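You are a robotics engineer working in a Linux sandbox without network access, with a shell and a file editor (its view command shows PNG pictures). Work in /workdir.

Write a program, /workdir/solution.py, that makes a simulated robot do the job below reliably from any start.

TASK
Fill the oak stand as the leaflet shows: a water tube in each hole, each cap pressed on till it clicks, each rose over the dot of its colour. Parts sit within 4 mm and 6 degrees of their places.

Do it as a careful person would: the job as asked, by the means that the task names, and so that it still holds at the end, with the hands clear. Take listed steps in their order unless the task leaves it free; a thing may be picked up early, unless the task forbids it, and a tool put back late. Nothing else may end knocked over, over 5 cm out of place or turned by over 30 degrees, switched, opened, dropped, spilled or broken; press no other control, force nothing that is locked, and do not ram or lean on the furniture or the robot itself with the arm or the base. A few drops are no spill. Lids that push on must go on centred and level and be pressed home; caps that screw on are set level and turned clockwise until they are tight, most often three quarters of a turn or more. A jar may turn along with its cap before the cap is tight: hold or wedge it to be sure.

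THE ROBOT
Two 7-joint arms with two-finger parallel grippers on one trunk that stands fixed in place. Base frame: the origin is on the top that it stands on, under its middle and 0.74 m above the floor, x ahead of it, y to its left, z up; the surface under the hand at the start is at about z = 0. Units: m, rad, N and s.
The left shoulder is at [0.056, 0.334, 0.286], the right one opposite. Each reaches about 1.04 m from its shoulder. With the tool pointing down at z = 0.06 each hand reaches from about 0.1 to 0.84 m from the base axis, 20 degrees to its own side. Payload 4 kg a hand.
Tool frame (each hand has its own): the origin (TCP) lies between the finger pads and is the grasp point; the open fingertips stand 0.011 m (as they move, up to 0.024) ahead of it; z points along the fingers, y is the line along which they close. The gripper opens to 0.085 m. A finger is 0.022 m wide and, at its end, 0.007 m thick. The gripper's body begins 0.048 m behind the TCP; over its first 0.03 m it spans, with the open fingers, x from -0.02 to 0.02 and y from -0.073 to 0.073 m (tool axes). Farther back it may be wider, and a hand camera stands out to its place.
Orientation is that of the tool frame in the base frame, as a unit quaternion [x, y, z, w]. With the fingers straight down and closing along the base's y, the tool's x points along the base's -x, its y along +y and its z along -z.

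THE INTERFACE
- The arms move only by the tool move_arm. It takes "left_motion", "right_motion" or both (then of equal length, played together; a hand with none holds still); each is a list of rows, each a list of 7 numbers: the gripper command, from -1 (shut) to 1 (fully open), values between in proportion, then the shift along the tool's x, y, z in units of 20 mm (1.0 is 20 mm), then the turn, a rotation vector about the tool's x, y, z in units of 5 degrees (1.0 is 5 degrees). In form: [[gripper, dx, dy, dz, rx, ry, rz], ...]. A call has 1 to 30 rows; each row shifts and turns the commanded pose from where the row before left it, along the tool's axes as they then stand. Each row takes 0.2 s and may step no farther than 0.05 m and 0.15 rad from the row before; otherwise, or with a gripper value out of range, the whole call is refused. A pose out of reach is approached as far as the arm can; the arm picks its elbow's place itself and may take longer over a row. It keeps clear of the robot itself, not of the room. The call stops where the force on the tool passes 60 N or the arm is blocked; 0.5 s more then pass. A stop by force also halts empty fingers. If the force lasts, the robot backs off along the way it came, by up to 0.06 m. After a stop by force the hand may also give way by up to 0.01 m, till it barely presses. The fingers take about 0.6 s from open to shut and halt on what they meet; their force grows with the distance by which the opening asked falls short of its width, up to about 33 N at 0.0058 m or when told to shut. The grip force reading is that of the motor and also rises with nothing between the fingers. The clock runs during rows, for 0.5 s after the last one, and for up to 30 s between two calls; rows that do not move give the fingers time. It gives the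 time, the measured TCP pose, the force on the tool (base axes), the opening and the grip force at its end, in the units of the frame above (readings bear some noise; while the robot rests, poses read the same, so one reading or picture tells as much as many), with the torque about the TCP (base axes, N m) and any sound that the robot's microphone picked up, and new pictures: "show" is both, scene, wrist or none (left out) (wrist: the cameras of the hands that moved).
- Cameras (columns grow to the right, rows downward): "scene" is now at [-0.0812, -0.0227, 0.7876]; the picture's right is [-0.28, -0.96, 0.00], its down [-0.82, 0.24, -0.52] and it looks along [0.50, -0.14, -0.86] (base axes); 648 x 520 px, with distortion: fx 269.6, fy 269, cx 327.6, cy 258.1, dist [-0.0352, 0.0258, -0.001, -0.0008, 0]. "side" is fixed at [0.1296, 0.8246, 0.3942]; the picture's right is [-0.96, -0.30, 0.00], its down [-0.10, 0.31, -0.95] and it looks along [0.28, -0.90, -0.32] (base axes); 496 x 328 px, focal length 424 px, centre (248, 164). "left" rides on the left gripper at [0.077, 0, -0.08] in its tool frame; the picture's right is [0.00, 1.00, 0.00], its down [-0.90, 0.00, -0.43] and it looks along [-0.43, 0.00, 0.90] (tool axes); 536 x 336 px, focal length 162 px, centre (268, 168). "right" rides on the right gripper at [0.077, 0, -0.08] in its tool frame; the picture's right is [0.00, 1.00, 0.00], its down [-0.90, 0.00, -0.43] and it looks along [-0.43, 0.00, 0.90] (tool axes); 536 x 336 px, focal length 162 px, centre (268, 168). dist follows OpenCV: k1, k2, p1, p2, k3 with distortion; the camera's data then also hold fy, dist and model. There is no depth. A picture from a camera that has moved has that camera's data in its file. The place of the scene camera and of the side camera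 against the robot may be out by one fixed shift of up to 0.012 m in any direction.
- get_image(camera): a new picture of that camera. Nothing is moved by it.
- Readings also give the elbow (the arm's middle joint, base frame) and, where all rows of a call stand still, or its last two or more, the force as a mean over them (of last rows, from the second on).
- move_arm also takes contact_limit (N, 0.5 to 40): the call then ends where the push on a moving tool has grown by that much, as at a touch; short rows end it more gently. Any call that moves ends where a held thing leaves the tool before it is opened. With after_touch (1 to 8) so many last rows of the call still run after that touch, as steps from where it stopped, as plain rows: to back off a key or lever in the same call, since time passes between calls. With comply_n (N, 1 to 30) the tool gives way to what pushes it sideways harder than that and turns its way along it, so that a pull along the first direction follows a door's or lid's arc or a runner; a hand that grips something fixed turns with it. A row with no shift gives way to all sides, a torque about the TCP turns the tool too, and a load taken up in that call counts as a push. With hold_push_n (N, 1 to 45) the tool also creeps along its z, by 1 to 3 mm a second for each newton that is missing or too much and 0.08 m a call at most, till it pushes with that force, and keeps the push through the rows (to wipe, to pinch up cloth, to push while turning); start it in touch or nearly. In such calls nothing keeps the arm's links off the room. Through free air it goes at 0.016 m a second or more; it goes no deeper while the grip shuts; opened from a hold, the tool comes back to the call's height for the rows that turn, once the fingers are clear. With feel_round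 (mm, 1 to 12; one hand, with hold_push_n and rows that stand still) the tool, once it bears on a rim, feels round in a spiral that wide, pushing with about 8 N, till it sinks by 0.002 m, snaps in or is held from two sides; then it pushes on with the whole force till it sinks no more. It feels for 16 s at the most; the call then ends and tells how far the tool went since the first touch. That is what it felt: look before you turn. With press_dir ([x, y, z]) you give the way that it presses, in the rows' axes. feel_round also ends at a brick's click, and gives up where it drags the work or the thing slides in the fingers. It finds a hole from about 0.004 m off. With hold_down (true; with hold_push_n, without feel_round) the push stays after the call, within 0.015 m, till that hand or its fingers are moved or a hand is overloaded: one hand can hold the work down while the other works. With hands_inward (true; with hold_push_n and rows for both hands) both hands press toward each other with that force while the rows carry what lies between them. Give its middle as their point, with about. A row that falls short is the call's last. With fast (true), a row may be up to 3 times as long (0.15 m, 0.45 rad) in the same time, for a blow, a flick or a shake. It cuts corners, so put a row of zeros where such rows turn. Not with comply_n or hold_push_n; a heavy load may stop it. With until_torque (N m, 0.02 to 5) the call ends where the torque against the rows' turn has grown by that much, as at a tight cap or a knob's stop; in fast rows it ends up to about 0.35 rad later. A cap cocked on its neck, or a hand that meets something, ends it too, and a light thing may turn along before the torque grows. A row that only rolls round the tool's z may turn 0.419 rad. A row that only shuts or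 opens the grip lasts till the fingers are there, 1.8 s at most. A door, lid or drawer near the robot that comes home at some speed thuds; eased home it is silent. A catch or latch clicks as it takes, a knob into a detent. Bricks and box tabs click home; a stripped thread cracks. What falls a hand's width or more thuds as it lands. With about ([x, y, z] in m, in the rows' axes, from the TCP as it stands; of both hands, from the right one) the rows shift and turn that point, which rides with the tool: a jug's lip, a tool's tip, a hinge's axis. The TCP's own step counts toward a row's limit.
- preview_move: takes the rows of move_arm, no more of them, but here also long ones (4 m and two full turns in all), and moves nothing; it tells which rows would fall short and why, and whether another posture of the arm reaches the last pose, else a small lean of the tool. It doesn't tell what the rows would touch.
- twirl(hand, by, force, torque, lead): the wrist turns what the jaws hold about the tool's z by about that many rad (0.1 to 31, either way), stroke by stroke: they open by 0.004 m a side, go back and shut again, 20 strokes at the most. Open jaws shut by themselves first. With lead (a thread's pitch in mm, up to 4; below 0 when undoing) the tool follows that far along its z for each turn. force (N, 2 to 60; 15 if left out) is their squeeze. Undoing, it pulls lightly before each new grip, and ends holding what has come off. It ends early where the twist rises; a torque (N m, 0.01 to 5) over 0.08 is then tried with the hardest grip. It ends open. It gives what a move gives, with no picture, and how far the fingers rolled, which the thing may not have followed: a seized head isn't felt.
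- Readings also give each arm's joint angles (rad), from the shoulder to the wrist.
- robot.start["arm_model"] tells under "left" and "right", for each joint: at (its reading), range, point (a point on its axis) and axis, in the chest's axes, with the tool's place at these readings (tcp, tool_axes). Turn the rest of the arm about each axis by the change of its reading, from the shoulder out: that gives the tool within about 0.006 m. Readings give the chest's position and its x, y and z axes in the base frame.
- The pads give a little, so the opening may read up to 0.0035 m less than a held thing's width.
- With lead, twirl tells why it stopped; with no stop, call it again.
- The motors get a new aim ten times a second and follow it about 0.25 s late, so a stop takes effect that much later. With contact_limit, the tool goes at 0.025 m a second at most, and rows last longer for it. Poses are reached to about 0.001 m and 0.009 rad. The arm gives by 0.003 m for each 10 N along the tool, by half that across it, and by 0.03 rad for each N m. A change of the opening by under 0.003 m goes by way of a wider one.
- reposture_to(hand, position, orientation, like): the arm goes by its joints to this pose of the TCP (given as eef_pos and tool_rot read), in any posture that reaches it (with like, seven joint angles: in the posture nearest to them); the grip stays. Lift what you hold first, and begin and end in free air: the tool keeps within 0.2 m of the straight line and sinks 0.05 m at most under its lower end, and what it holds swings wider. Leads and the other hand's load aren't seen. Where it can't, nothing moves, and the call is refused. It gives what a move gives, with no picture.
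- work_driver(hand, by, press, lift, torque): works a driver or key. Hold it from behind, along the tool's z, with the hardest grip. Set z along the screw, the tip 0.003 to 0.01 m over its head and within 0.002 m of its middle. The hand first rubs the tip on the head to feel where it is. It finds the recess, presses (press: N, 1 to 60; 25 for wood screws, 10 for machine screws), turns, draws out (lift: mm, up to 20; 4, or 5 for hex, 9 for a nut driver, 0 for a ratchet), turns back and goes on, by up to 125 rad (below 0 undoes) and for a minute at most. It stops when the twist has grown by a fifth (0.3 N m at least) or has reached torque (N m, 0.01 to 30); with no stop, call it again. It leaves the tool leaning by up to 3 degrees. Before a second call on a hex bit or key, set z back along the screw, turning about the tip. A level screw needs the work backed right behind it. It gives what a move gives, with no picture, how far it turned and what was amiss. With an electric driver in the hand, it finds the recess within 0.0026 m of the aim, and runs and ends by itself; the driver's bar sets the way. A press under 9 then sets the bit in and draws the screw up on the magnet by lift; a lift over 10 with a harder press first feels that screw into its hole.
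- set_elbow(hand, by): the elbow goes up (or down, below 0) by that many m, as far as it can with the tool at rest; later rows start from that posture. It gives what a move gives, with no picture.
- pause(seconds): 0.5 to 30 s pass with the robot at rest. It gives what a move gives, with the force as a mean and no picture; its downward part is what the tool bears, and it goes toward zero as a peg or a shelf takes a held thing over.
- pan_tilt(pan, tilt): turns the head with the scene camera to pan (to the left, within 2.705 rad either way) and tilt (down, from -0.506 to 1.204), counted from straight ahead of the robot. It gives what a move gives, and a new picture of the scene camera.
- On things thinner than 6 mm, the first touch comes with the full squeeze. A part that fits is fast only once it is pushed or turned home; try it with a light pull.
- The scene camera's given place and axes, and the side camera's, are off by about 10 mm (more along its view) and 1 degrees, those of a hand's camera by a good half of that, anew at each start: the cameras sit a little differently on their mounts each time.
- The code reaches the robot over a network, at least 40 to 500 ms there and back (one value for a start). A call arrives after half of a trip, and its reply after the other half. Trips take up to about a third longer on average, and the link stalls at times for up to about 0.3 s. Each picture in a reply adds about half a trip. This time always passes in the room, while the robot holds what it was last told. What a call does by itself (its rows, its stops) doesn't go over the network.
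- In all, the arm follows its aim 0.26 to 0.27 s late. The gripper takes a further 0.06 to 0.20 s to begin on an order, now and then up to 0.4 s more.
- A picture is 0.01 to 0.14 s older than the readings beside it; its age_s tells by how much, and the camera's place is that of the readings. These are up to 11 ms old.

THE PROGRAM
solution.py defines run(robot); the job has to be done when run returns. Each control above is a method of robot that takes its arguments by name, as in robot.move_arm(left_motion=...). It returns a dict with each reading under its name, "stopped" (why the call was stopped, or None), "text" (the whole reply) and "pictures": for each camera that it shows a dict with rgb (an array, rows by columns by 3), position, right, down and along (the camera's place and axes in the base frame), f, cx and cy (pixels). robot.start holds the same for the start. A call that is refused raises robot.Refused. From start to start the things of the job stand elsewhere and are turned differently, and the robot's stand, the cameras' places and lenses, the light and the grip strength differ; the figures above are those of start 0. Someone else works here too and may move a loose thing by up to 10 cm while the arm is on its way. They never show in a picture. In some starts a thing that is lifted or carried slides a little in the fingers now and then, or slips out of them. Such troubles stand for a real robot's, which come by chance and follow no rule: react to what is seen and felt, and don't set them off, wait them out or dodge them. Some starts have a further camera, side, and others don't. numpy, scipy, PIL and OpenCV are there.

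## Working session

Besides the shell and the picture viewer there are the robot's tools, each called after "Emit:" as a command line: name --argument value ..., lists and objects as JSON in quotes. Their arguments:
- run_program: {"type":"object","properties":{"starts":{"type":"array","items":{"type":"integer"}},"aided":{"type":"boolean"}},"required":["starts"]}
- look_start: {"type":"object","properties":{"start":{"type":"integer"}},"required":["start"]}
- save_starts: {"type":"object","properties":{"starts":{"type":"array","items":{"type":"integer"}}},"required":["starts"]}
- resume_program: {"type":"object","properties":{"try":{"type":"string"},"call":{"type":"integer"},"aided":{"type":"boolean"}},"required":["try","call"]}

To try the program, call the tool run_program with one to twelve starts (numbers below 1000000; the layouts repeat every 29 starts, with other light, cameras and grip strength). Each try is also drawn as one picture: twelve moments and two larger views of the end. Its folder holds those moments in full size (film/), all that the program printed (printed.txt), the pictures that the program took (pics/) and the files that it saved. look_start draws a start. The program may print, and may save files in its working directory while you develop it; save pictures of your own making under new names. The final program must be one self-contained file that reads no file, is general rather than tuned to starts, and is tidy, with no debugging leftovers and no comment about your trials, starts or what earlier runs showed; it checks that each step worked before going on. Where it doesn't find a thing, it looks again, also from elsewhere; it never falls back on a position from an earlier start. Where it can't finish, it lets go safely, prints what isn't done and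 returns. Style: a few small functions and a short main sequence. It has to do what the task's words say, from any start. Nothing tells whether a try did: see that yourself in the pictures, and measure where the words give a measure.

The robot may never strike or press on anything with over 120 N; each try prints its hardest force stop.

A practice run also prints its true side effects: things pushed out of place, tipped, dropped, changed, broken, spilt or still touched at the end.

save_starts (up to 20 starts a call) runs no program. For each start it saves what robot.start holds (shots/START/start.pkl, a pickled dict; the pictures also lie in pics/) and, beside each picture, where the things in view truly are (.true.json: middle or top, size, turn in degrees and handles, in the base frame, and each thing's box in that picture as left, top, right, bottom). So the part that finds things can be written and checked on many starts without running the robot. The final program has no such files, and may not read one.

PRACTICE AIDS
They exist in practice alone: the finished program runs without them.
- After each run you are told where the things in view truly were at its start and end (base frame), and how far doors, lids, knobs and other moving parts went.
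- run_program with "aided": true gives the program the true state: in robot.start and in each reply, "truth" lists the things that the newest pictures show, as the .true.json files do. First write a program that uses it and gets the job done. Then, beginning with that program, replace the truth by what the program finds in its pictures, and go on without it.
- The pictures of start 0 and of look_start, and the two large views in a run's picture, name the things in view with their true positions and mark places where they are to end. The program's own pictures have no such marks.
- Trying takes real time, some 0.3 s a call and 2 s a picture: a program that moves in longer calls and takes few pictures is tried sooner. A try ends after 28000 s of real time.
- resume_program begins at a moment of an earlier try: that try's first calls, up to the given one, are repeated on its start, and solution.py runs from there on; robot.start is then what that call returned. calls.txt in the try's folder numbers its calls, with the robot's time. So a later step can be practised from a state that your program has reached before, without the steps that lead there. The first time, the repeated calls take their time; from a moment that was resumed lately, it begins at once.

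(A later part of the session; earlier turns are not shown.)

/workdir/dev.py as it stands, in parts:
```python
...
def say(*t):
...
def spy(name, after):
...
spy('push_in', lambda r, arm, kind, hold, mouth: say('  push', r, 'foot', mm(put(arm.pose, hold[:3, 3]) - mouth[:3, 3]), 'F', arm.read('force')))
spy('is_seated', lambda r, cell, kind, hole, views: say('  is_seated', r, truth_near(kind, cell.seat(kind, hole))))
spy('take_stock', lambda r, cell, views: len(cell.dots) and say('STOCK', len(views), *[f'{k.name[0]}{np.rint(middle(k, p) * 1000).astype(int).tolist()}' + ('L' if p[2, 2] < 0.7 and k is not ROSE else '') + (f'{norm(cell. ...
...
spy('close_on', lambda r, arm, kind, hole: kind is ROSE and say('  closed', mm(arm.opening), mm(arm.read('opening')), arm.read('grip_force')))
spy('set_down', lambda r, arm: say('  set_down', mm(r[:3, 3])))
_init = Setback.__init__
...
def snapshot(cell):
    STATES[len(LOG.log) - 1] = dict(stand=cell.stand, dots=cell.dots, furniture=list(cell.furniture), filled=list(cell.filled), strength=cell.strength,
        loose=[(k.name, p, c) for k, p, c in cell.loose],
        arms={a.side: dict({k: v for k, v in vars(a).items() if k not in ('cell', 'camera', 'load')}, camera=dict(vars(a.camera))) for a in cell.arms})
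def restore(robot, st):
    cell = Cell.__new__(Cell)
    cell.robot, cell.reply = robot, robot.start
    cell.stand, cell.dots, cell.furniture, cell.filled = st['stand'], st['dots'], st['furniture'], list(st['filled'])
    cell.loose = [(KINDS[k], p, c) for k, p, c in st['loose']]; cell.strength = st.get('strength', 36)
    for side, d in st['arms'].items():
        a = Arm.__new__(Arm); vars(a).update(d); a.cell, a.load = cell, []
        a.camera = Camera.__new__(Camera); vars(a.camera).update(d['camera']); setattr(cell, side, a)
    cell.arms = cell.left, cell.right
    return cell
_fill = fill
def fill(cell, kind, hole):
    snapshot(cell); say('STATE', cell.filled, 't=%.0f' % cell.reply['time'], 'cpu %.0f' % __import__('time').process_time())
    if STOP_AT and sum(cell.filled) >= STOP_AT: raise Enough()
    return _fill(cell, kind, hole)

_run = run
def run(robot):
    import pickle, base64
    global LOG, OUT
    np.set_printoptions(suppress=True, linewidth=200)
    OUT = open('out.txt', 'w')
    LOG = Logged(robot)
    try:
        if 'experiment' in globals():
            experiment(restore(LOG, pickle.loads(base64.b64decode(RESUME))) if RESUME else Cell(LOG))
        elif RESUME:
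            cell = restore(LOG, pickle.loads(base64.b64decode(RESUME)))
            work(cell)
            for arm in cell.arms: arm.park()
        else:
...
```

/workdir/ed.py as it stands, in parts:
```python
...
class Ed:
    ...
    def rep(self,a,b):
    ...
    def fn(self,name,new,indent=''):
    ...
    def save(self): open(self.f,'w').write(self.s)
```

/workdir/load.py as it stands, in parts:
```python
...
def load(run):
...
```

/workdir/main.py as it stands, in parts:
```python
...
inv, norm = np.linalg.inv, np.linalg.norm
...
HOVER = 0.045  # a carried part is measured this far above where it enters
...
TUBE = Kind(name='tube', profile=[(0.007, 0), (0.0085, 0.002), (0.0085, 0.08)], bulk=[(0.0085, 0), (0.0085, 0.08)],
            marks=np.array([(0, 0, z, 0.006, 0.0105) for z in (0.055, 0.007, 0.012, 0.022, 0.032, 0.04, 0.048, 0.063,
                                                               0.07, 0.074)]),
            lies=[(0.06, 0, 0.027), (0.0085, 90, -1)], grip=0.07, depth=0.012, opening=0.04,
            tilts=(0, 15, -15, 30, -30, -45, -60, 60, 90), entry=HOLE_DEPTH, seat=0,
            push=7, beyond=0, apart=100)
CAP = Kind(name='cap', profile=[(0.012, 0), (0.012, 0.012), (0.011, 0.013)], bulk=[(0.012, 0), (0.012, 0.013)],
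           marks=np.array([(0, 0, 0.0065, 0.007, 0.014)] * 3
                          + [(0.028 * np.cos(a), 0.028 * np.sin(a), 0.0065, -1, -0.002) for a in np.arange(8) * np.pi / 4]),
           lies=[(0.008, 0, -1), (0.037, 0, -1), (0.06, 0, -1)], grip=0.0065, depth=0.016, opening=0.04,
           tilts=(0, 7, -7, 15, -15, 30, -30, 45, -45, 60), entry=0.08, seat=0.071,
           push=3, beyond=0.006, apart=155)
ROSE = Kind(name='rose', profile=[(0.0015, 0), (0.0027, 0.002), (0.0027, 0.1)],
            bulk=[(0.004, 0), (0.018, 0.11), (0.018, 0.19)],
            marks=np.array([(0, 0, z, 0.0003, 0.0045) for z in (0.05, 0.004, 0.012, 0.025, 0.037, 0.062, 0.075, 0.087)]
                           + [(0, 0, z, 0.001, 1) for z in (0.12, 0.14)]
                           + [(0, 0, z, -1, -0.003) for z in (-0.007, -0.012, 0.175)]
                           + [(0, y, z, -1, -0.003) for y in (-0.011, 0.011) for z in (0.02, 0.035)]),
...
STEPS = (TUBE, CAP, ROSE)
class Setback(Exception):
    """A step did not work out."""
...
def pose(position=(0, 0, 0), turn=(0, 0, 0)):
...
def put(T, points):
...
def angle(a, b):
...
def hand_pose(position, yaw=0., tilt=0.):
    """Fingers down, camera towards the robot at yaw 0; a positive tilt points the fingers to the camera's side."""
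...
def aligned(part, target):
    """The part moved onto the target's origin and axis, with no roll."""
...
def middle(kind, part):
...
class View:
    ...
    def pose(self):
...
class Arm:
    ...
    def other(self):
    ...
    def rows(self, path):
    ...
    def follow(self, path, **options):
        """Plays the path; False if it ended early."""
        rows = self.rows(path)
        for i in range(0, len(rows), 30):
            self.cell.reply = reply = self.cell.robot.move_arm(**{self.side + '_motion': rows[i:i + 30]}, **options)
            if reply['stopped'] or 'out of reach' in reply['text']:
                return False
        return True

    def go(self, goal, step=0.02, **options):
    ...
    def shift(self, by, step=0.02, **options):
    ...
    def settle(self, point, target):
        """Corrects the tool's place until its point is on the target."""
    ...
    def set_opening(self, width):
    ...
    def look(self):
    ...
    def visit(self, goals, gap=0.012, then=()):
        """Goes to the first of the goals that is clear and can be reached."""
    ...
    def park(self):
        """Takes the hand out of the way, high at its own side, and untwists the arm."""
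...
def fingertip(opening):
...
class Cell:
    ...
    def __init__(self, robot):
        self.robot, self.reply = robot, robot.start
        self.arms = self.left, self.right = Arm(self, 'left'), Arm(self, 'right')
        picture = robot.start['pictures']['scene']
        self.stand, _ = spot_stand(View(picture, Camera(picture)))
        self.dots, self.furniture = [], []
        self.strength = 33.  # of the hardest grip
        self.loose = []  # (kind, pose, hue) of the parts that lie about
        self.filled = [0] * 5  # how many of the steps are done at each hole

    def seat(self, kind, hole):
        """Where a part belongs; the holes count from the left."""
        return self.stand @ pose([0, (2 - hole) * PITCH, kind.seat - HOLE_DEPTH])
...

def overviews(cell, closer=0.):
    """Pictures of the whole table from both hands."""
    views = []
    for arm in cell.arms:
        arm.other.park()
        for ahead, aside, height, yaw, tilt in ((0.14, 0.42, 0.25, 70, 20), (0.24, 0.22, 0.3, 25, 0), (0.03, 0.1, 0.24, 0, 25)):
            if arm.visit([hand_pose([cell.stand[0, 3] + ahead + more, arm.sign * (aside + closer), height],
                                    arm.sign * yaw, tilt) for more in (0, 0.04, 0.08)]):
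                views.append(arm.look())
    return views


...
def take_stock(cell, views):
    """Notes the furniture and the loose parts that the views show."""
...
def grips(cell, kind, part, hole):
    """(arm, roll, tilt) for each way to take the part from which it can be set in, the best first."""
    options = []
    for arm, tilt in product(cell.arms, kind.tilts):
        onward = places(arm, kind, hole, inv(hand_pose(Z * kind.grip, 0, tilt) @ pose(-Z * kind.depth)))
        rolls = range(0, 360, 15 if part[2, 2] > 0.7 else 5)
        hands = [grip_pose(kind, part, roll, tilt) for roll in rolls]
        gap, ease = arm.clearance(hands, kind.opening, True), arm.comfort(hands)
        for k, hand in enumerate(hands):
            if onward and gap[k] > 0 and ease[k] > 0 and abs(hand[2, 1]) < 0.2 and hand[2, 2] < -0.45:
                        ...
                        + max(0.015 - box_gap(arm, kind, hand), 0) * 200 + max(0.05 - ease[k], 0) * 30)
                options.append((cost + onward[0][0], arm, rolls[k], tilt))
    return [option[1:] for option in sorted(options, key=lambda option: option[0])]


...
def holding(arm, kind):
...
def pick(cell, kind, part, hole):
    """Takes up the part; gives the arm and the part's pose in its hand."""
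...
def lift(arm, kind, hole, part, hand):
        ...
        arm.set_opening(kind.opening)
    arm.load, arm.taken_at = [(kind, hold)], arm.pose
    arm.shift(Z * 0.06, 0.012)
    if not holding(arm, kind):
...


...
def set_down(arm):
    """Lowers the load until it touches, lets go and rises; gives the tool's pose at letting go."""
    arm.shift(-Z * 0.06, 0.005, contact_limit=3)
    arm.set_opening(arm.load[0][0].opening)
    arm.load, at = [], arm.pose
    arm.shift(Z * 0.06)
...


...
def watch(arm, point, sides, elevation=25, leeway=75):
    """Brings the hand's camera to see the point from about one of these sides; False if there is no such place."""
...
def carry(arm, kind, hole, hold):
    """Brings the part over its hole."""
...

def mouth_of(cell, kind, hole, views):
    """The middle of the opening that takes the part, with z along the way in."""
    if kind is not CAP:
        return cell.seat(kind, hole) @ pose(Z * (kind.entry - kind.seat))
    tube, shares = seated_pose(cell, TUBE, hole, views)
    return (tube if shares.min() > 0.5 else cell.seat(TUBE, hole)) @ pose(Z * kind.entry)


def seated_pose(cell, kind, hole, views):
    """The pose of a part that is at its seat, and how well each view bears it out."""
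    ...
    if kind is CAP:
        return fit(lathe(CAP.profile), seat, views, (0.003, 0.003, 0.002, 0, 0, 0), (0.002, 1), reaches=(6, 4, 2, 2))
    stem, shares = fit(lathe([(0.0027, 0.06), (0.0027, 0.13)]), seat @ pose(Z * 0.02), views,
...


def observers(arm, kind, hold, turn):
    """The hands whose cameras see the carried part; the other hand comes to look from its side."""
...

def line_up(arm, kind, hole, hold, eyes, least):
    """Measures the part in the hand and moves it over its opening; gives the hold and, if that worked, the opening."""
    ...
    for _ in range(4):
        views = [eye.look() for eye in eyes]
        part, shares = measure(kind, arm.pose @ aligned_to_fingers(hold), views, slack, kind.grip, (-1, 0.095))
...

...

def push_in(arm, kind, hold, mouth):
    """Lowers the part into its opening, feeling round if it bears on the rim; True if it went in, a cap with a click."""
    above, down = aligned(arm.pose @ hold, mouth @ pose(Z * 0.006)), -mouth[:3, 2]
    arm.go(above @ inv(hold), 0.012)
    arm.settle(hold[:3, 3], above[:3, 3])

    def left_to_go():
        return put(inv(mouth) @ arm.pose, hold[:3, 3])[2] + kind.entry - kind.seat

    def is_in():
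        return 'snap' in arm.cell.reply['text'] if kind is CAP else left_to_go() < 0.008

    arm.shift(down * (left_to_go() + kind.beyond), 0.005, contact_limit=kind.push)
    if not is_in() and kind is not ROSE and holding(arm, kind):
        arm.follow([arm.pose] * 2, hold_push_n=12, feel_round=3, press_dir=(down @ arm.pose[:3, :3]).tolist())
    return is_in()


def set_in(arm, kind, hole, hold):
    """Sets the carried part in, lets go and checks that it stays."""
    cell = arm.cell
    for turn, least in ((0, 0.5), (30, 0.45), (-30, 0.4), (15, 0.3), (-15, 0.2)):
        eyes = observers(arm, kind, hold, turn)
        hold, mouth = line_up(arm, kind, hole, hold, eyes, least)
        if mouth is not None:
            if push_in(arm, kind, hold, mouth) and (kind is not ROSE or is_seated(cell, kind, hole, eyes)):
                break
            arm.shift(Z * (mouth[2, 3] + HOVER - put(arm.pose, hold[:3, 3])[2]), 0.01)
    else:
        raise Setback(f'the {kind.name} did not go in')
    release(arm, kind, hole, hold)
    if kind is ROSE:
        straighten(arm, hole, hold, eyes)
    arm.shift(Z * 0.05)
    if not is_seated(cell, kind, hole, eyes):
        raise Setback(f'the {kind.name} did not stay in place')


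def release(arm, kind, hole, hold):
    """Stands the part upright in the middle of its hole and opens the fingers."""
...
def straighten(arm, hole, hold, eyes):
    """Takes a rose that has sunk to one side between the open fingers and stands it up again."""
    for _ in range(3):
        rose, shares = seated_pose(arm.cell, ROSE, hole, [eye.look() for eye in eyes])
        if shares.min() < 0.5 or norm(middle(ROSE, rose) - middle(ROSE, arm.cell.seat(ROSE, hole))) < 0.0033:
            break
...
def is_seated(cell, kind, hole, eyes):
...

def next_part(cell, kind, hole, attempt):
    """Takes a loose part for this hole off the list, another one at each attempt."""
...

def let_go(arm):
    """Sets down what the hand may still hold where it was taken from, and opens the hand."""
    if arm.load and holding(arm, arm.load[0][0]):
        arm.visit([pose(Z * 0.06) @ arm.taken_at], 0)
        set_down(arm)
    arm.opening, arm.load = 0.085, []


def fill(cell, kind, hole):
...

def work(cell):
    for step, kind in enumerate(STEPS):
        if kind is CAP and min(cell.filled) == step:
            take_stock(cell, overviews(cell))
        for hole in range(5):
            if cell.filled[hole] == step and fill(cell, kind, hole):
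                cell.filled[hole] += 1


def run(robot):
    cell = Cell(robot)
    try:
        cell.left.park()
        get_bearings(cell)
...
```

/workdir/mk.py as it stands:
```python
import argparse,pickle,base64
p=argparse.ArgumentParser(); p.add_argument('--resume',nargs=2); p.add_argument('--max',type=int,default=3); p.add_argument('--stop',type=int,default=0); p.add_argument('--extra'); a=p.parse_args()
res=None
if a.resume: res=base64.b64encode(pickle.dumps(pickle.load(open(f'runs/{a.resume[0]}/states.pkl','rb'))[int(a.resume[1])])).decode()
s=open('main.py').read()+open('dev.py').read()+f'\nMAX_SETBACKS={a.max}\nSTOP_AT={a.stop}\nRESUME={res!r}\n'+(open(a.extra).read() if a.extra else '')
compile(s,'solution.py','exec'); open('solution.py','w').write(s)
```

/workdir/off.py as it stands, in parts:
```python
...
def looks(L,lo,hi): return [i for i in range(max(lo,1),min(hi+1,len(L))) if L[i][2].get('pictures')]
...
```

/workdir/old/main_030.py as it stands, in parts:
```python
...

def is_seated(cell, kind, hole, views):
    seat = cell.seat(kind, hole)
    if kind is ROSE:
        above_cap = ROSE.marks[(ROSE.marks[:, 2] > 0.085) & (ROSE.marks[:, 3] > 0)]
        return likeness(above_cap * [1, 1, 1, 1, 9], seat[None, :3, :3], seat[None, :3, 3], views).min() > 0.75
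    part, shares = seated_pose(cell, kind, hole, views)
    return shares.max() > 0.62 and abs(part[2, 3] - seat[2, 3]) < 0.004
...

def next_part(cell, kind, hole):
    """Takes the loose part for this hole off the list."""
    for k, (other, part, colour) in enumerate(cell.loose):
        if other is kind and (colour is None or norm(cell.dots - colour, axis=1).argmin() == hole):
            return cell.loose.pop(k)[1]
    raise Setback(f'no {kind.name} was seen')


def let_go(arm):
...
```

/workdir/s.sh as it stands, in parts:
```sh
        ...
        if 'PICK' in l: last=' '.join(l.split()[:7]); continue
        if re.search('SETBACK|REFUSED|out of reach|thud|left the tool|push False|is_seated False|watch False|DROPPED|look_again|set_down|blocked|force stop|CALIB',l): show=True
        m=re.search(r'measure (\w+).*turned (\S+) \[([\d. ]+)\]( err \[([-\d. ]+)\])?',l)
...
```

```bash
cd /workdir && cp main.py old/main_031.py && cat > e1.py <<'E'
from ed import Ed
e=Ed()
e.rep("""            self.cell.reply = reply = self.cell.robot.move_arm(**{self.side + '_motion': rows[i:i + 30]}, **options)
""","""            self.cell.reply = reply = self.cell.robot.move_arm(**{self.side + '_motion': rows[i:i + 30]}, **options)
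            self.cell.clicked |= 'snap' in reply['text']
""")
e.rep("""        self.filled = [0] * 5  # how many of the steps are done at each hole
""","""        self.filled = [0] * 5  # how many of the steps are done at each hole
        self.clicked = False  # whether a click was heard since the last part was taken up
        self.attempt = 0  # setbacks in a row; each one varies the next choice of part, grip and viewpoint
""")
e.rep("""    options = []
    for arm, tilt in product(cell.arms, kind.tilts):
""","""    options, random = [], np.random.default_rng(cell.attempt)
    for arm, tilt in product(cell.arms, kind.tilts):
""")
e.rep("""                options.append((cost + onward[0][0], arm, rolls[k], tilt))
""","""                options.append((cost + onward[0][0] + min(cell.attempt // 2, 3) * random.random(), arm, rolls[k], tilt))
""")
e.rep("def overviews(cell, closer=0.):","def overviews(cell):")
e.rep('''    """Pictures of the whole table from both hands."""
    views = []
''','''    """Pictures of the whole table from both hands."""
    views, closer = [], (0, 0.04, -0.04)[cell.attempt % 3]
''')
e.rep("""    arm.load, arm.taken_at = [(kind, hold)], arm.pose
""","""    arm.load, arm.taken_at, arm.cell.clicked = [(kind, hold)], arm.pose, False
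""")
e.rep("""    arm.shift(-Z * 0.06, 0.005, contact_limit=3)
    arm.set_opening(arm.load[0][0].opening)
""","""    arm.shift(-Z * arm.pose[2, 3], 0.005, contact_limit=3)
    arm.set_opening(arm.load[0][0].opening)
""")
e.fn('mouth_of','''def mouth_of(cell, kind, hole, views):
    """The middle of the opening that takes the part, with z along the way in."""
    if kind is not CAP:
        return cell.seat(kind, hole) @ pose(Z * (kind.entry - kind.seat))
    tube, shares = seated_pose(cell, TUBE, hole, views)
    if shares.max() < 0.4:
        raise Setback('the tube is not in its hole')
    return (tube if shares.min() > 0.5 else cell.seat(TUBE, hole)) @ pose(Z * kind.entry)
''')
e.rep("(0.003, 0.003, 0.002, 0, 0, 0), (0.002, 1), reaches=(6, 4, 2, 2))","(0.003, 0.003, 0.002, 0.03, 0.03, 0), (0.002, 1), reaches=(6, 4, 2, 2))")
e.fn('push_in','''def push_in(arm, kind, hold, mouth):
    """Lowers the part into its opening, feeling round if it bears on the rim; True if it went in."""
    above, down, way = aligned(arm.pose @ hold, mouth @ pose(Z * 0.006)), -mouth[:3, 2], kind.entry - kind.seat
    arm.go(above @ inv(hold), 0.012)
    arm.settle(hold[:3, 3], above[:3, 3])

    def left_to_go():
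        return put(inv(mouth) @ arm.pose, hold[:3, 3])[2] + way

    def is_in():
        return arm.cell.clicked or left_to_go() < min(0.008, 0.6 * way)

    arm.shift(down * (left_to_go() + kind.beyond), 0.005, contact_limit=kind.push)
    if not is_in() and kind is not ROSE and holding(arm, kind):
        arm.follow([arm.pose] * 2, hold_push_n=12, feel_round=3, press_dir=(down @ arm.pose[:3, :3]).tolist())
    return is_in()
''')
e.fn('set_in','''def set_in(arm, kind, hole, hold):
    """Sets the carried part in, lets go and checks that it stays."""
    cell = arm.cell
    for turn, least in ((0, 0.5), (30, 0.45), (-30, 0.4), (15, 0.3), (-15, 0.2)):
        eyes = observers(arm, kind, hold, turn)
        hold, mouth = line_up(arm, kind, hole, hold, eyes, least)
        if mouth is not None:
            if push_in(arm, kind, hold, mouth) and (kind is not ROSE or is_seated(cell, kind, hole, looks(eyes))):
                break
            arm.shift(Z * (mouth[2, 3] + HOVER - put(arm.pose, hold[:3, 3])[2]), 0.01)
    else:
        raise Setback(f'the {kind.name} did not go in')
    release(arm, kind, hole, hold)
    if kind is ROSE:
        straighten(arm, hole, hold, eyes)
    arm.shift(Z * 0.05)
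    if not is_seated(cell, kind, hole, looks(eyes)):
        raise Setback(f'the {kind.name} did not stay in place')
''')
e.rep("views = [eye.look() for eye in eyes]","views = looks(eyes)")
e.rep("hole, [eye.look() for eye in eyes])\n        if shares.min() < 0.5 or","hole, looks(eyes))\n        if shares.min() < 0.5 or")
e.rep('''def line_up(arm''','''def looks(eyes):
    return [eye.look() for eye in eyes]


def line_up(arm''')
e.fn('is_seated','''def is_seated(cell, kind, hole, views):
    """Whether one of the views shows the part in its place."""
    found = (seated_pose(cell, kind, hole, [view]) for view in views)
    return any(shares[0] > 0.62 and norm(middle(kind, part) - middle(kind, cell.seat(kind, hole))) < 0.009
               and angle(part[:3, 2], Z) < 15 for part, shares in found)
''')
e.fn('inspect','''def recount(cell, hole):
    """Looks from two sides which parts are in place at the hole, up to the one that was being set in."""
    count, views = cell.filled[hole], []
    cell.filled[hole] += 1
    for arm in cell.arms:
        arm.other.park()
        if watch(arm, middle(CAP, cell.seat(CAP, hole)), [arm.sign * 35]):
            views.append(arm.look())
    seen = [step + 1 for step in range(count + 1) if is_seated(cell, STEPS[step], hole, views)]
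    cell.filled[hole] = max(seen, default=0) if views else count
''')
e.fn('press','''def press_home(cell, hole):
    """Presses on a cap from above with shut fingers, harder each time, until it has clicked."""
    top = put(cell.seat(CAP, hole), Z * (CAP.bulk[-1][1] + fingertip(0) + 0.015))
    for force, arm in product((6, 15, 25), cell.arms):
        if not cell.clicked:
            arm.other.park()
            arm.opening = 0.
            if arm.visit([hand_pose(top, yaw + 6 * force) for yaw in range(0, 360, 30)], 0.005):
                arm.shift(-Z * 0.025, 0.003, contact_limit=force)
                arm.shift(Z * 0.05)
            arm.opening = 0.085
    return cell.clicked
''')
e.fn('next_part','''def next_part(cell, kind, hole):
    """Takes a loose part for this hole off the list."""
    fitting = [k for k, (other, _, colour) in enumerate(cell.loose)
               if other is kind and (colour is None or norm(cell.dots - colour, axis=1).argmin() == hole)]
    if not fitting:
        raise Setback(f'no {kind.name} was seen')
    return cell.loose.pop(fitting[cell.attempt % len(fitting)])[1]
''')
e.fn('let_go','''def let_go(arm):
    """Sets down what the hand may still hold where it was taken from, and opens the hand."""
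    if arm.load and holding(arm, arm.load[0][0]):
        arm.other.park()
        arm.visit([pose(Z * rise) @ arm.taken_at for rise in (0.06, 0.1, 0.15)], 0)
        set_down(arm)
    arm.opening, arm.load = 0.085, []
''')
e.fn('fill','''def fill(cell, kind, hole):
    """Tries one step at one hole; after a setback it looks anew at the hole and at the table."""
    before, doubtful = cell.filled[hole], cell.attempt > 1
    try:
        arm, hold = pick(cell, kind, next_part(cell, kind, hole), hole)
        doubtful = True
        carry(arm, kind, hole, hold)
        set_in(arm, kind, hole, hold)
        cell.filled[hole], doubtful = before + 1, False
    except Setback as setback:
        print(f'hole {hole + 1}: {setback}')
    for arm in cell.arms:
        let_go(arm)
    if doubtful:
        recount(cell, hole)
    cell.attempt = 0 if cell.filled[hole] > before else cell.attempt + 1
    if cell.attempt or cell.filled == [1] * 5:
        take_stock(cell, overviews(cell))
''')
e.fn('work','''def work(cell):
    """Does each step at all holes before the next one; a hole that keeps failing is left as it is."""
    holes, tries = list(range(5)), [0] * 5
    while holes:
        hole = min(holes, key=lambda hole: cell.filled[hole])
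        kind = STEPS[cell.filled[hole]]
        fill(cell, kind, hole)
        tries[hole] += 1
        if kind is CAP and cell.filled[hole] == 2 and not press_home(cell, hole):
            print(f'not done: the cap of hole {hole + 1} from the left has not clicked')
        if cell.filled[hole] == len(STEPS) or tries[hole] == 14:
            holes.remove(hole)
''')
e.save()
d=Ed('dev.py')
d.rep("cell.strength = st.get('strength', 36)","cell.strength = st.get('strength', 36); cell.clicked = False; cell.attempt = st.get('attempt', 0)")
d.rep("strength=cell.strength,","strength=cell.strength, attempt=cell.attempt,")
d.rep("spy('set_down',","spy('recount', lambda r, cell, hole: say('RECOUNT', cell.filled))\nspy('set_down',")
d.save()
E
python3 e1.py && python3 mk.py --max 6 && sed -i "s/SETBACK|REFUSED/SETBACK|RECOUNT|REFUSED/" s.sh
```

```text
(no output)
```

Emit:
run_program --starts '[8,16,26,21]' --aided true

```text
start 8: the program ran to its end; ended at 941 s after 550 calls; force stops 0; side effects: tube rose3 broken; picture: runs/036_start8/film.png
truly, at the start (base frame, m): water tube middle [0.175, 0.329, 0.045], turned -96.0 degrees; single rose middle [0.343, -0.382, 0.027], turned -95.0 degrees; water tube middle [0.169, 0.274, 0.045], turned -96.0 degrees; single rose middle [0.364, -0.157, 0.026], turned -88.0 degrees; water tube middle [0.164, 0.218, 0.045], turned -96.0 degrees; single rose middle [0.336, -0.456, 0.027], turned -94.0 degrees; water tube middle [0.228, 0.296, 0.045], turned -96.0 degrees; single rose middle [0.357, -0.237, 0.027], turned -97.0 degrees; water tube middle [0.222, 0.24, 0.045], turned -96.0 degrees; single rose middle [0.35, -0.309, 0.029], turned -92.0 degrees; pierced cap middle [0.012, 0.138, 0.007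], turned 14.0 degrees; pierced cap middle [0.324, 0.245, 0.007], turned 130.0 degrees; pierced cap middle [0.284, 0.186, 0.007], turned -14.0 degrees; pierced cap middle [0.063, 0.401, 0.007], turned -88.0 degrees; pierced cap middle [0.317, 0.299, 0.007], turned -24.0 degrees; leaflet middle [0.467, 0.116, 0.133], turned -90.0 degrees
truly, at the end (base frame, m): water tube middle [0.115, 0.065, 0.052], turned -50.0 degrees; single rose middle [0.116, 0.065, 0.111], turned 46.0 degrees; water tube middle [0.115, -0.152, 0.052], turned -58.0 degrees; single rose middle [0.118, -0.008, 0.11], turned 7.0 degrees; water tube middle [0.115, -0.079, 0.052], turned -126.0 degrees; single rose middle [0.117, -0.079, 0.11], turned 33.0 degrees; water tube middle [0.116, -0.008, 0.052], turned -128.0 degrees; single rose middle [0.116, -0.151, 0.11], turned 81.0 degrees; water tube middle [0.116, -0.224, 0.052], turned -109.0 degrees; single rose middle [0.118, -0.223, 0.111], turned 33.0 degrees; pierced cap middle [0.115, -0.152, 0.091], turned -53.0 degrees; pierced cap middle [0.115, -0.079, 0.09], turned 128.0 degrees; pierced cap middle [0.115, 0.065, 0.09], turned 2.0 degrees; pierced cap middle [0.116, -0.224, 0.09], turned -71.0 degrees; pierced cap middle [0.116, -0.008, 0.09], turned 32.0 degrees; cactus middle [0.49, -0.61, 0.081], turned -90.0 degrees

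start 16: the program ran to its end; ended at 1002 s after 533 calls; force stops 0; side effects: none; picture: runs/036_start16/film.png
truly, at the start (base frame, m): water tube middle [0.253, 0.251, 0.045], turned -91.0 degrees; single rose middle [0.377, -0.426, 0.027], turned -84.0 degrees; water tube middle [0.253, 0.195, 0.045], turned -91.0 degrees; single rose middle [0.352, -0.201, 0.026], turned -77.0 degrees; water tube middle [0.252, 0.139, 0.045], turned -91.0 degrees; single rose middle [0.385, -0.5, 0.027], turned -82.0 degrees; water tube middle [0.309, 0.223, 0.045], turned -91.0 degrees; single rose middle [0.361, -0.281, 0.027], turned -85.0 degrees; water tube middle [0.309, 0.167, 0.045], turned -91.0 degrees; single rose middle [0.369, -0.353, 0.029], turned -80.0 degrees; pierced cap middle [0.17, -0.144, 0.007], turned -22.0 degrees; pierced cap middle [0.407, 0.162, 0.007], turned 75.0 degrees; pierced cap middle [0.514, -0.339, 0.007], turned -104.0 degrees; pierced cap middle [0.16, 0.173, 0.007], turned -41.0 degrees; pierced cap middle [0.344, -0.081, 0.011], turned -68.0 degrees; leaflet middle [0.574, 0.082, 0.133], turned -89.0 degrees
truly, at the end (base frame, m): water tube middle [0.215, 0.014, 0.052], turned -66.0 degrees; single rose middle [0.214, 0.014, 0.111], turned 48.0 degrees; water tube middle [0.215, -0.131, 0.052], turned -90.0 degrees; single rose middle [0.216, -0.058, 0.11], turned 7.0 degrees; water tube middle [0.216, -0.274, 0.052], turned -90.0 degrees; single rose middle [0.215, -0.131, 0.11], turned 35.0 degrees; water tube middle [0.216, -0.202, 0.052], turned -119.0 degrees; single rose middle [0.216, -0.203, 0.11], turned 52.0 degrees; water tube middle [0.215, -0.058, 0.052], turned -108.0 degrees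; single rose middle [0.218, -0.276, 0.111], turned -26.0 degrees; pierced cap middle [0.216, -0.274, 0.09], turned -23.0 degrees; pierced cap middle [0.215, 0.014, 0.09], turned 69.0 degrees; pierced cap middle [0.215, -0.131, 0.09], turned -151.0 degrees; pierced cap middle [0.215, -0.058, 0.09], turned -41.0 degrees; pierced cap middle [0.216, -0.202, 0.09], turned -68.0 degrees; stem rest middle [0.376, -0.356, 0.018], turned -84.0 degrees

start 26: the program ran to its end; ended at 1230 s after 665 calls; force stops 0; side effects: tube lid3 is still touched; picture: runs/036_start26/film.png
truly, at the start (base frame, m): water tube middle [0.213, 0.206, 0.045], turned -67.0 degrees; single rose middle [0.351, -0.473, 0.027], turned -100.0 degrees; water tube middle [0.235, 0.155, 0.045], turned -67.0 degrees; single rose middle [0.391, -0.25, 0.026], turned -93.0 degrees; water tube middle [0.257, 0.104, 0.045], turned -67.0 degrees; single rose middle [0.337, -0.546, 0.027], turned -99.0 degrees; water tube middle [0.275, 0.203, 0.045], turned -67.0 degrees; single rose middle [0.377, -0.329, 0.027], turned -102.0 degrees; water tube middle [0.298, 0.152, 0.045], turned -67.0 degrees; single rose middle [0.364, -0.4, 0.029], turned -97.0 degrees; pierced cap middle [0.135, 0.181, 0.007], turned -151.0 degrees; pierced cap middle [0.351, -0.075, 0.011], turned 35.0 degrees; pierced cap middle [0.105, -0.109, 0.007], turned 146.0 degrees; pierced cap middle [0.113, 0.013, 0.007], turned 115.0 degrees; pierced cap middle [0.316, -0.153, 0.007], turned 80.0 degrees; leaflet middle [0.519, 0.03, 0.133], turned -90.0 degrees
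truly, at the end (base frame, m): water tube middle [0.166, -0.252, 0.052], turned -80.0 degrees; single rose middle [0.351, -0.473, 0.027], turned -100.0 degrees; water tube middle [0.165, -0.035, 0.052], turned 7.0 degrees; single rose middle [0.391, -0.25, 0.026], turned -93.0 degrees; water tube middle [0.164, -0.323, 0.052], turned -37.0 degrees; single rose middle [0.337, -0.546, 0.027], turned -99.0 degrees; water tube middle [0.166, -0.109, 0.052], turned -36.0 degrees; single rose middle [0.377, -0.329, 0.027], turned -102.0 degrees; water tube middle [0.165, -0.18, 0.052], turned -84.0 degrees; single rose middle [0.364, -0.4, 0.029], turned -97.0 degrees; pierced cap middle [0.165, -0.18, 0.09], turned -138.0 degrees; pierced cap middle [0.166, -0.109, 0.09], turned 32.0 degrees; pierced cap middle [0.166, -0.252, 0.09], turned 119.0 degrees; pierced cap middle [0.116, 0.013, 0.068], turned 112.0 degrees; pierced cap middle [0.165, -0.035, 0.09], turned 76.0 degrees; cork mat middle [0.303, -0.045, 0.002], turned -92.0 degrees
hole 5: the cap did not get to the stand
hole 5: the cap did not get to the stand
hole 5: the cap did not get to the stand
hole 5: the cap did not get to the stand
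hole 5: the cap did not get to the stand
hole 5: the cap is not where it was seen
stopped early

start 21: the program ran to its end; ended at 993 s after 524 calls; force stops 0; side effects: none; picture: runs/036_start21/film.png
truly, at the start (base frame, m): water tube middle [0.149, 0.313, 0.045], turned -90.0 degrees; single rose middle [0.271, -0.379, 0.027], turned -94.0 degrees; water tube middle [0.148, 0.257, 0.045], turned -90.0 degrees; single rose middle [0.286, -0.153, 0.026], turned -87.0 degrees; water tube middle [0.148, 0.201, 0.045], turned -90.0 degrees; single rose middle [0.266, -0.453, 0.027], turned -92.0 degrees; water tube middle [0.205, 0.285, 0.045], turned -90.0 degrees; single rose middle [0.281, -0.233, 0.027], turned -95.0 degrees; water tube middle [0.204, 0.229, 0.045], turned -90.0 degrees; single rose middle [0.276, -0.305, 0.029], turned -90.0 degrees; pierced cap middle [0.326, 0.091, 0.007], turned 48.0 degrees; pierced cap middle [0.307, 0.219, 0.007], turned -139.0 degrees; pierced cap middle [0.422, -0.209, 0.007], turned 172.0 degrees; pierced cap middle [0.341, 0.16, 0.007], turned 82.0 degrees; pierced cap middle [0.133, 0.145, 0.007], turned 90.0 degrees; leaflet middle [0.472, 0.136, 0.133], turned -91.0 degrees
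truly, at the end (base frame, m): water tube middle [0.115, 0.063, 0.052], turned 74.0 degrees; single rose middle [0.115, 0.064, 0.111], turned 58.0 degrees; water tube middle [0.116, -0.152, 0.052], turned -45.0 degrees; single rose middle [0.118, -0.008, 0.11], turned 8.0 degrees; water tube middle [0.116, -0.08, 0.052], turned -64.0 degrees; single rose middle [0.117, -0.08, 0.11], turned 34.0 degrees; water tube middle [0.116, -0.008, 0.052], turned -149.0 degrees; single rose middle [0.118, -0.152, 0.11], turned 74.0 degrees; water tube middle [0.115, -0.223, 0.052], turned -93.0 degrees; single rose middle [0.118, -0.223, 0.111], turned 34.0 degrees; pierced cap middle [0.116, -0.008, 0.09], turned 63.0 degrees; pierced cap middle [0.115, 0.063, 0.09], turned -140.0 degrees; pierced cap middle [0.117, -0.152, 0.09], turned 172.0 degrees; pierced cap middle [0.116, -0.08, 0.09], turned 67.0 degrees; pierced cap middle [0.115, -0.224, 0.09], turned -64.0 degrees; cactus middle [0.49, -0.61, 0.081], turned -90.0 degrees
```

```bash
cd /workdir; ./s.sh 036_start8 036_start16 036_start26 036_start21; grep -h closed runs/036_*/out.txt
```

```text
== 036_start8
63 CALIB [0.   0.   1.   1.   1.   1.   0.91 1.   0.99 1.   1.   1.   1.   1.   1.   1.   1.   0.59] [(array([ 1.7, -1.4,  5.2]), array([-0.5 , -0.63,  0.34])), (array([ 
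181 PICK tube 4 left (15, 15)
195     . left hand out of reach, approached as far as the arm can: row 4 (row 4: the arm would meet the other arm; short by 0.008 m and 0.0 rad)']
258 PICK cap 1 right (300, 7)
271   measure tube [112.1  -9.5  11.1] lean 2.6@34 moved [-2.3 -1.1 -1. ] turned 2.6 [0.97 1.  ] err [-2.4 -1.5 -1. ] true tilt 0
377 PICK rose 0 right (0, -90)
378   measure rose [ 258.3 -375.3   31.9] lean 93.5@-5 moved [0.  0.9 3. ] turned 0.6 [0.95] err [ 9.8 -0.9 -0.9] true tilt 93
396   is_seated True err [-0.9  0.2 -5. ] true tilt 0
439 PICK rose 2 right (0, -90)
460   is_seated True err [-0.9 -0.8 -4. ] true tilt 1
471 PICK rose 3 right (355, -90)
485   measure rose [  94.3 -136.9  141.4] lean 7.6@-35 moved [ 1.7  1.  -0.3] turned 7.7 [0.72 1.  ] err [-1.4 -0.2 -0.4] true tilt 8
['511 STATE [3, 3, 3, 3, 2] t=871 cpu 55']
== 036_start16
63 CALIB [0.   0.   0.95 1.   0.97 1.   0.73 0.98 1.   1.   1.   1.   0.48 1.   0.99 0.8  0.77 0.53] [(array([ 0.4,  0.5, 13.8]), array([-0.65,  0.63, -0.19])), (array([-
154 PICK tube 3 left (30, 0)
167   measure tube [ 215.7 -201.6  103.4] lean 0.4@-9 moved [ 0.7 -0.4  3.9] turned 0.3 [0.8  0.95] err [ 0.9 -0.6  3.4] true tilt 0
181 PICK tube 4 left (0, 0)
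194   measure tube [ 213.1 -273.4  105.4] lean 0.3@-5 moved [-0.9 -0.1  6.5] turned 0.3 [0.81 0.85] err [-0.7 -0.4  4.4] true tilt 0
197   measure tube [ 214.8 -273.3   96.8] lean 0.8@-51 moved [ 0.2 -0.6 -0.4] turned 0.7 [0.82 0.76] err [ 0.1 -0.8  3.8] true tilt 0
314 PICK cap 3 left (0, 0)
315   measure cap [346.2 -82.6   1.5] lean 0.0@0 moved [-1.3  2.4  0. ] turned 0.0 [0.95] err [ 2.2 -1.6 -3. ] true tilt 0
365 PICK rose 0 right (0, -90)
373   picked 42.5 11.9
398 PICK rose 1 right (0, -90)
407   picked 40.2 13.1
432 PICK rose 2 right (0, -90)
441   picked 39.9 12.2
454   is_seated True err [ 0.  -1.9 -4. ] true tilt 1
498 PICK rose 4 right (0, -90)
519   is_seated True err [-3.   2.1 -4. ] true tilt 1
['494 STATE [3, 3, 3, 3, 2] t=931 cpu 52']
== 036_start26
64 CALIB [0.   0.   1.   1.   0.96 1.   1.   1.   1.   1.   1.   1.   1.   1.   1.   1.   1.   0.96] [(array([-1.6, -0.8, -2.9]), array([-0.02,  0.4 , -0.54])), (array([-
255 PICK cap 1 left (0, 0)
256   measure cap [353.3 -76.    1.5] lean 0.0@0 moved [3.3 1.5 0. ] turned 0.0 [1.] err [ 2.3 -1.  -3. ] true tilt 0
282 PICK cap 2 left (345, 30)
285   measure cap [135.  180.8   3.7] lean 0.0@0 moved [-0.2  0.6  2.2] turned 0.0 [1. 1.] err [-0.  -0.2  3.2] true tilt 0
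295   measure tube [ 164.7 -180.    12. ] lean 0.7@-16 moved [ 0.  -0.1  0. ] turned 0.7 [0.3 1. ] err [ 0.2 -0.1  0. ] true tilt 0
298   push False foot [ 4.  -1.8 -0.2] F [-0.1, 0.3, 7.4]
306   measure tube [ 164.7 -180.6   11.4] lean 0.4@4 moved [-0.1 -0.6 -0.6] turned 0.4 [0.42 1.  ] err [-1.   0.4 -0.6] true tilt 0
357 PICK cap 4 left (315, 15)
370 SETBACK the cap did not get to the stand
375   set_down [116.6   8.6  28.6]
384   measure tube [ 165.6 -324.1    5.5] lean 1.7@177 moved [ 0.1 -0.  -6.5] turned 1.7 [0.97] err [ 0.4 -1.  -6.5] true tilt 0
384   is_seated False err [ -1.1 -72.   -0.5] true tilt 0
384 RECOUNT [2, 2, 2, 2, 1]
411 PICK cap 4 left (315, 7)
421 SETBACK the cap did not get to the stand
426   set_down [117.2  11.9  26.2]
434   is_seated False err [ -1.1 -72.   -0.5] true tilt 0
434 RECOUNT [2, 2, 2, 2, 1]
461 PICK cap 4 left (315, 7)
471 SETBACK the cap did not get to the stand
476   set_down [116.3  10.5  26.9]
485   is_seated False err [ -1.1 -72.   -0.5] true tilt 0
485 RECOUNT [2, 2, 2, 2, 1]
512 PICK cap 4 left (315, 7)
515   measure cap [114.5  12.    2.6] lean 0.0@0 moved [-0.   0.4  1.1] turned 0.0 [1.   0.95] err [-0.5  0.   2.1] true tilt 0
522 SETBACK the cap did not get to the stand
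527   set_down [114.9  11.8  28.5]
535   is_seated False err [ -1.1 -72.   -0.5] true tilt 0
535 RECOUNT [2, 2, 2, 2, 1]
562 PICK cap 4 left (315, 15)
576 SETBACK the cap did not get to the stand
581   set_down [116.8  10.7  29.8]
590   is_seated False err [ -1.1 -72.   -0.5] true tilt 0
590 RECOUNT [2, 2, 2, 2, 1]
616 PICK cap 4 left (165, -15)
619   measure cap [115.2  12.4   1.2] lean 0.0@0 moved [-0.   0.  -0.3] turned 0.0 [0.64 0.42] err [ 1.2 -0.6  0.7] true tilt 0
619 SETBACK the cap is not where it was seen
628   is_seated False err [ -1.1 -72.   -0.5] true tilt 0
628 RECOUNT [2, 2, 2, 2, 1]
655 PICK cap 4 left (315, 7)
665 SETBACK the cap did not get to the stand
['650 STATE [2, 2, 2, 2, 1] t=1193 cpu 102']
== 036_start21
62 CALIB [0.   0.   1.   1.   0.83 1.   0.93 1.   1.   1.   1.   1.   1.   1.   0.99 1.   1.   0.96] [(array([  6.8, -10.2,   2.5]), array([-0.61, -0.78, -0.57])), (array
147 PICK tube 3 right (0, 15)
154     . right hand out of reach, approached as far as the arm can: row 5 (row 5: the arm would meet the other arm; short by 0.009 m and 0.0 rad)']
278 PICK cap 2 left (15, 0)
281   measure cap [339.8 159.7   3.3] lean 0.0@0 moved [-1.   0.5  1.8] turned 0.0 [1. 1.] err [-1.2 -0.3  2.8] true tilt 0
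362 PICK rose 0 right (355, -90)
381   is_seated True err [-0.9  1.  -4. ] true tilt 0
395 PICK rose 1 right (0, -90)
404   picked 39.1 13.3
458 PICK rose 3 right (355, -90)
472   measure rose [  92.  -139.8  142.8] lean 8.5@-27 moved [ 1.2 -0.8 -0.7] turned 8.7 [0.66 1.  ] err [-0.4  0.9 -0.2] true tilt 8
479   is_seated True err [-1.9 -0.  -4. ] true tilt 0
['486 STATE [3, 3, 3, 3, 2] t=914 cpu 53']
372   closed 38.4 42.5 12.6
406   closed 36.1 40.2 12.9
440   closed 36.1 39.9 12.2
473   closed 36.1 39.6 9.5
506   closed 32.3 34.9 7.4
369   closed 38.5 41.2 11.7
403   closed 36.2 39.1 13.9
433   closed 36.2 38.2 8.3
465   closed 36.2 39.2 9.7
498   closed 32.4 34.7 7.5
384   closed 37.6 42.9 12.2
415   closed 35.3 38.8 9.1
447   closed 35.3 39.4 10.1
478   closed 35.3 39.3 10.0
501   closed 35.3 37.3 5.5
523   closed 31.5 34.7 8.3
```

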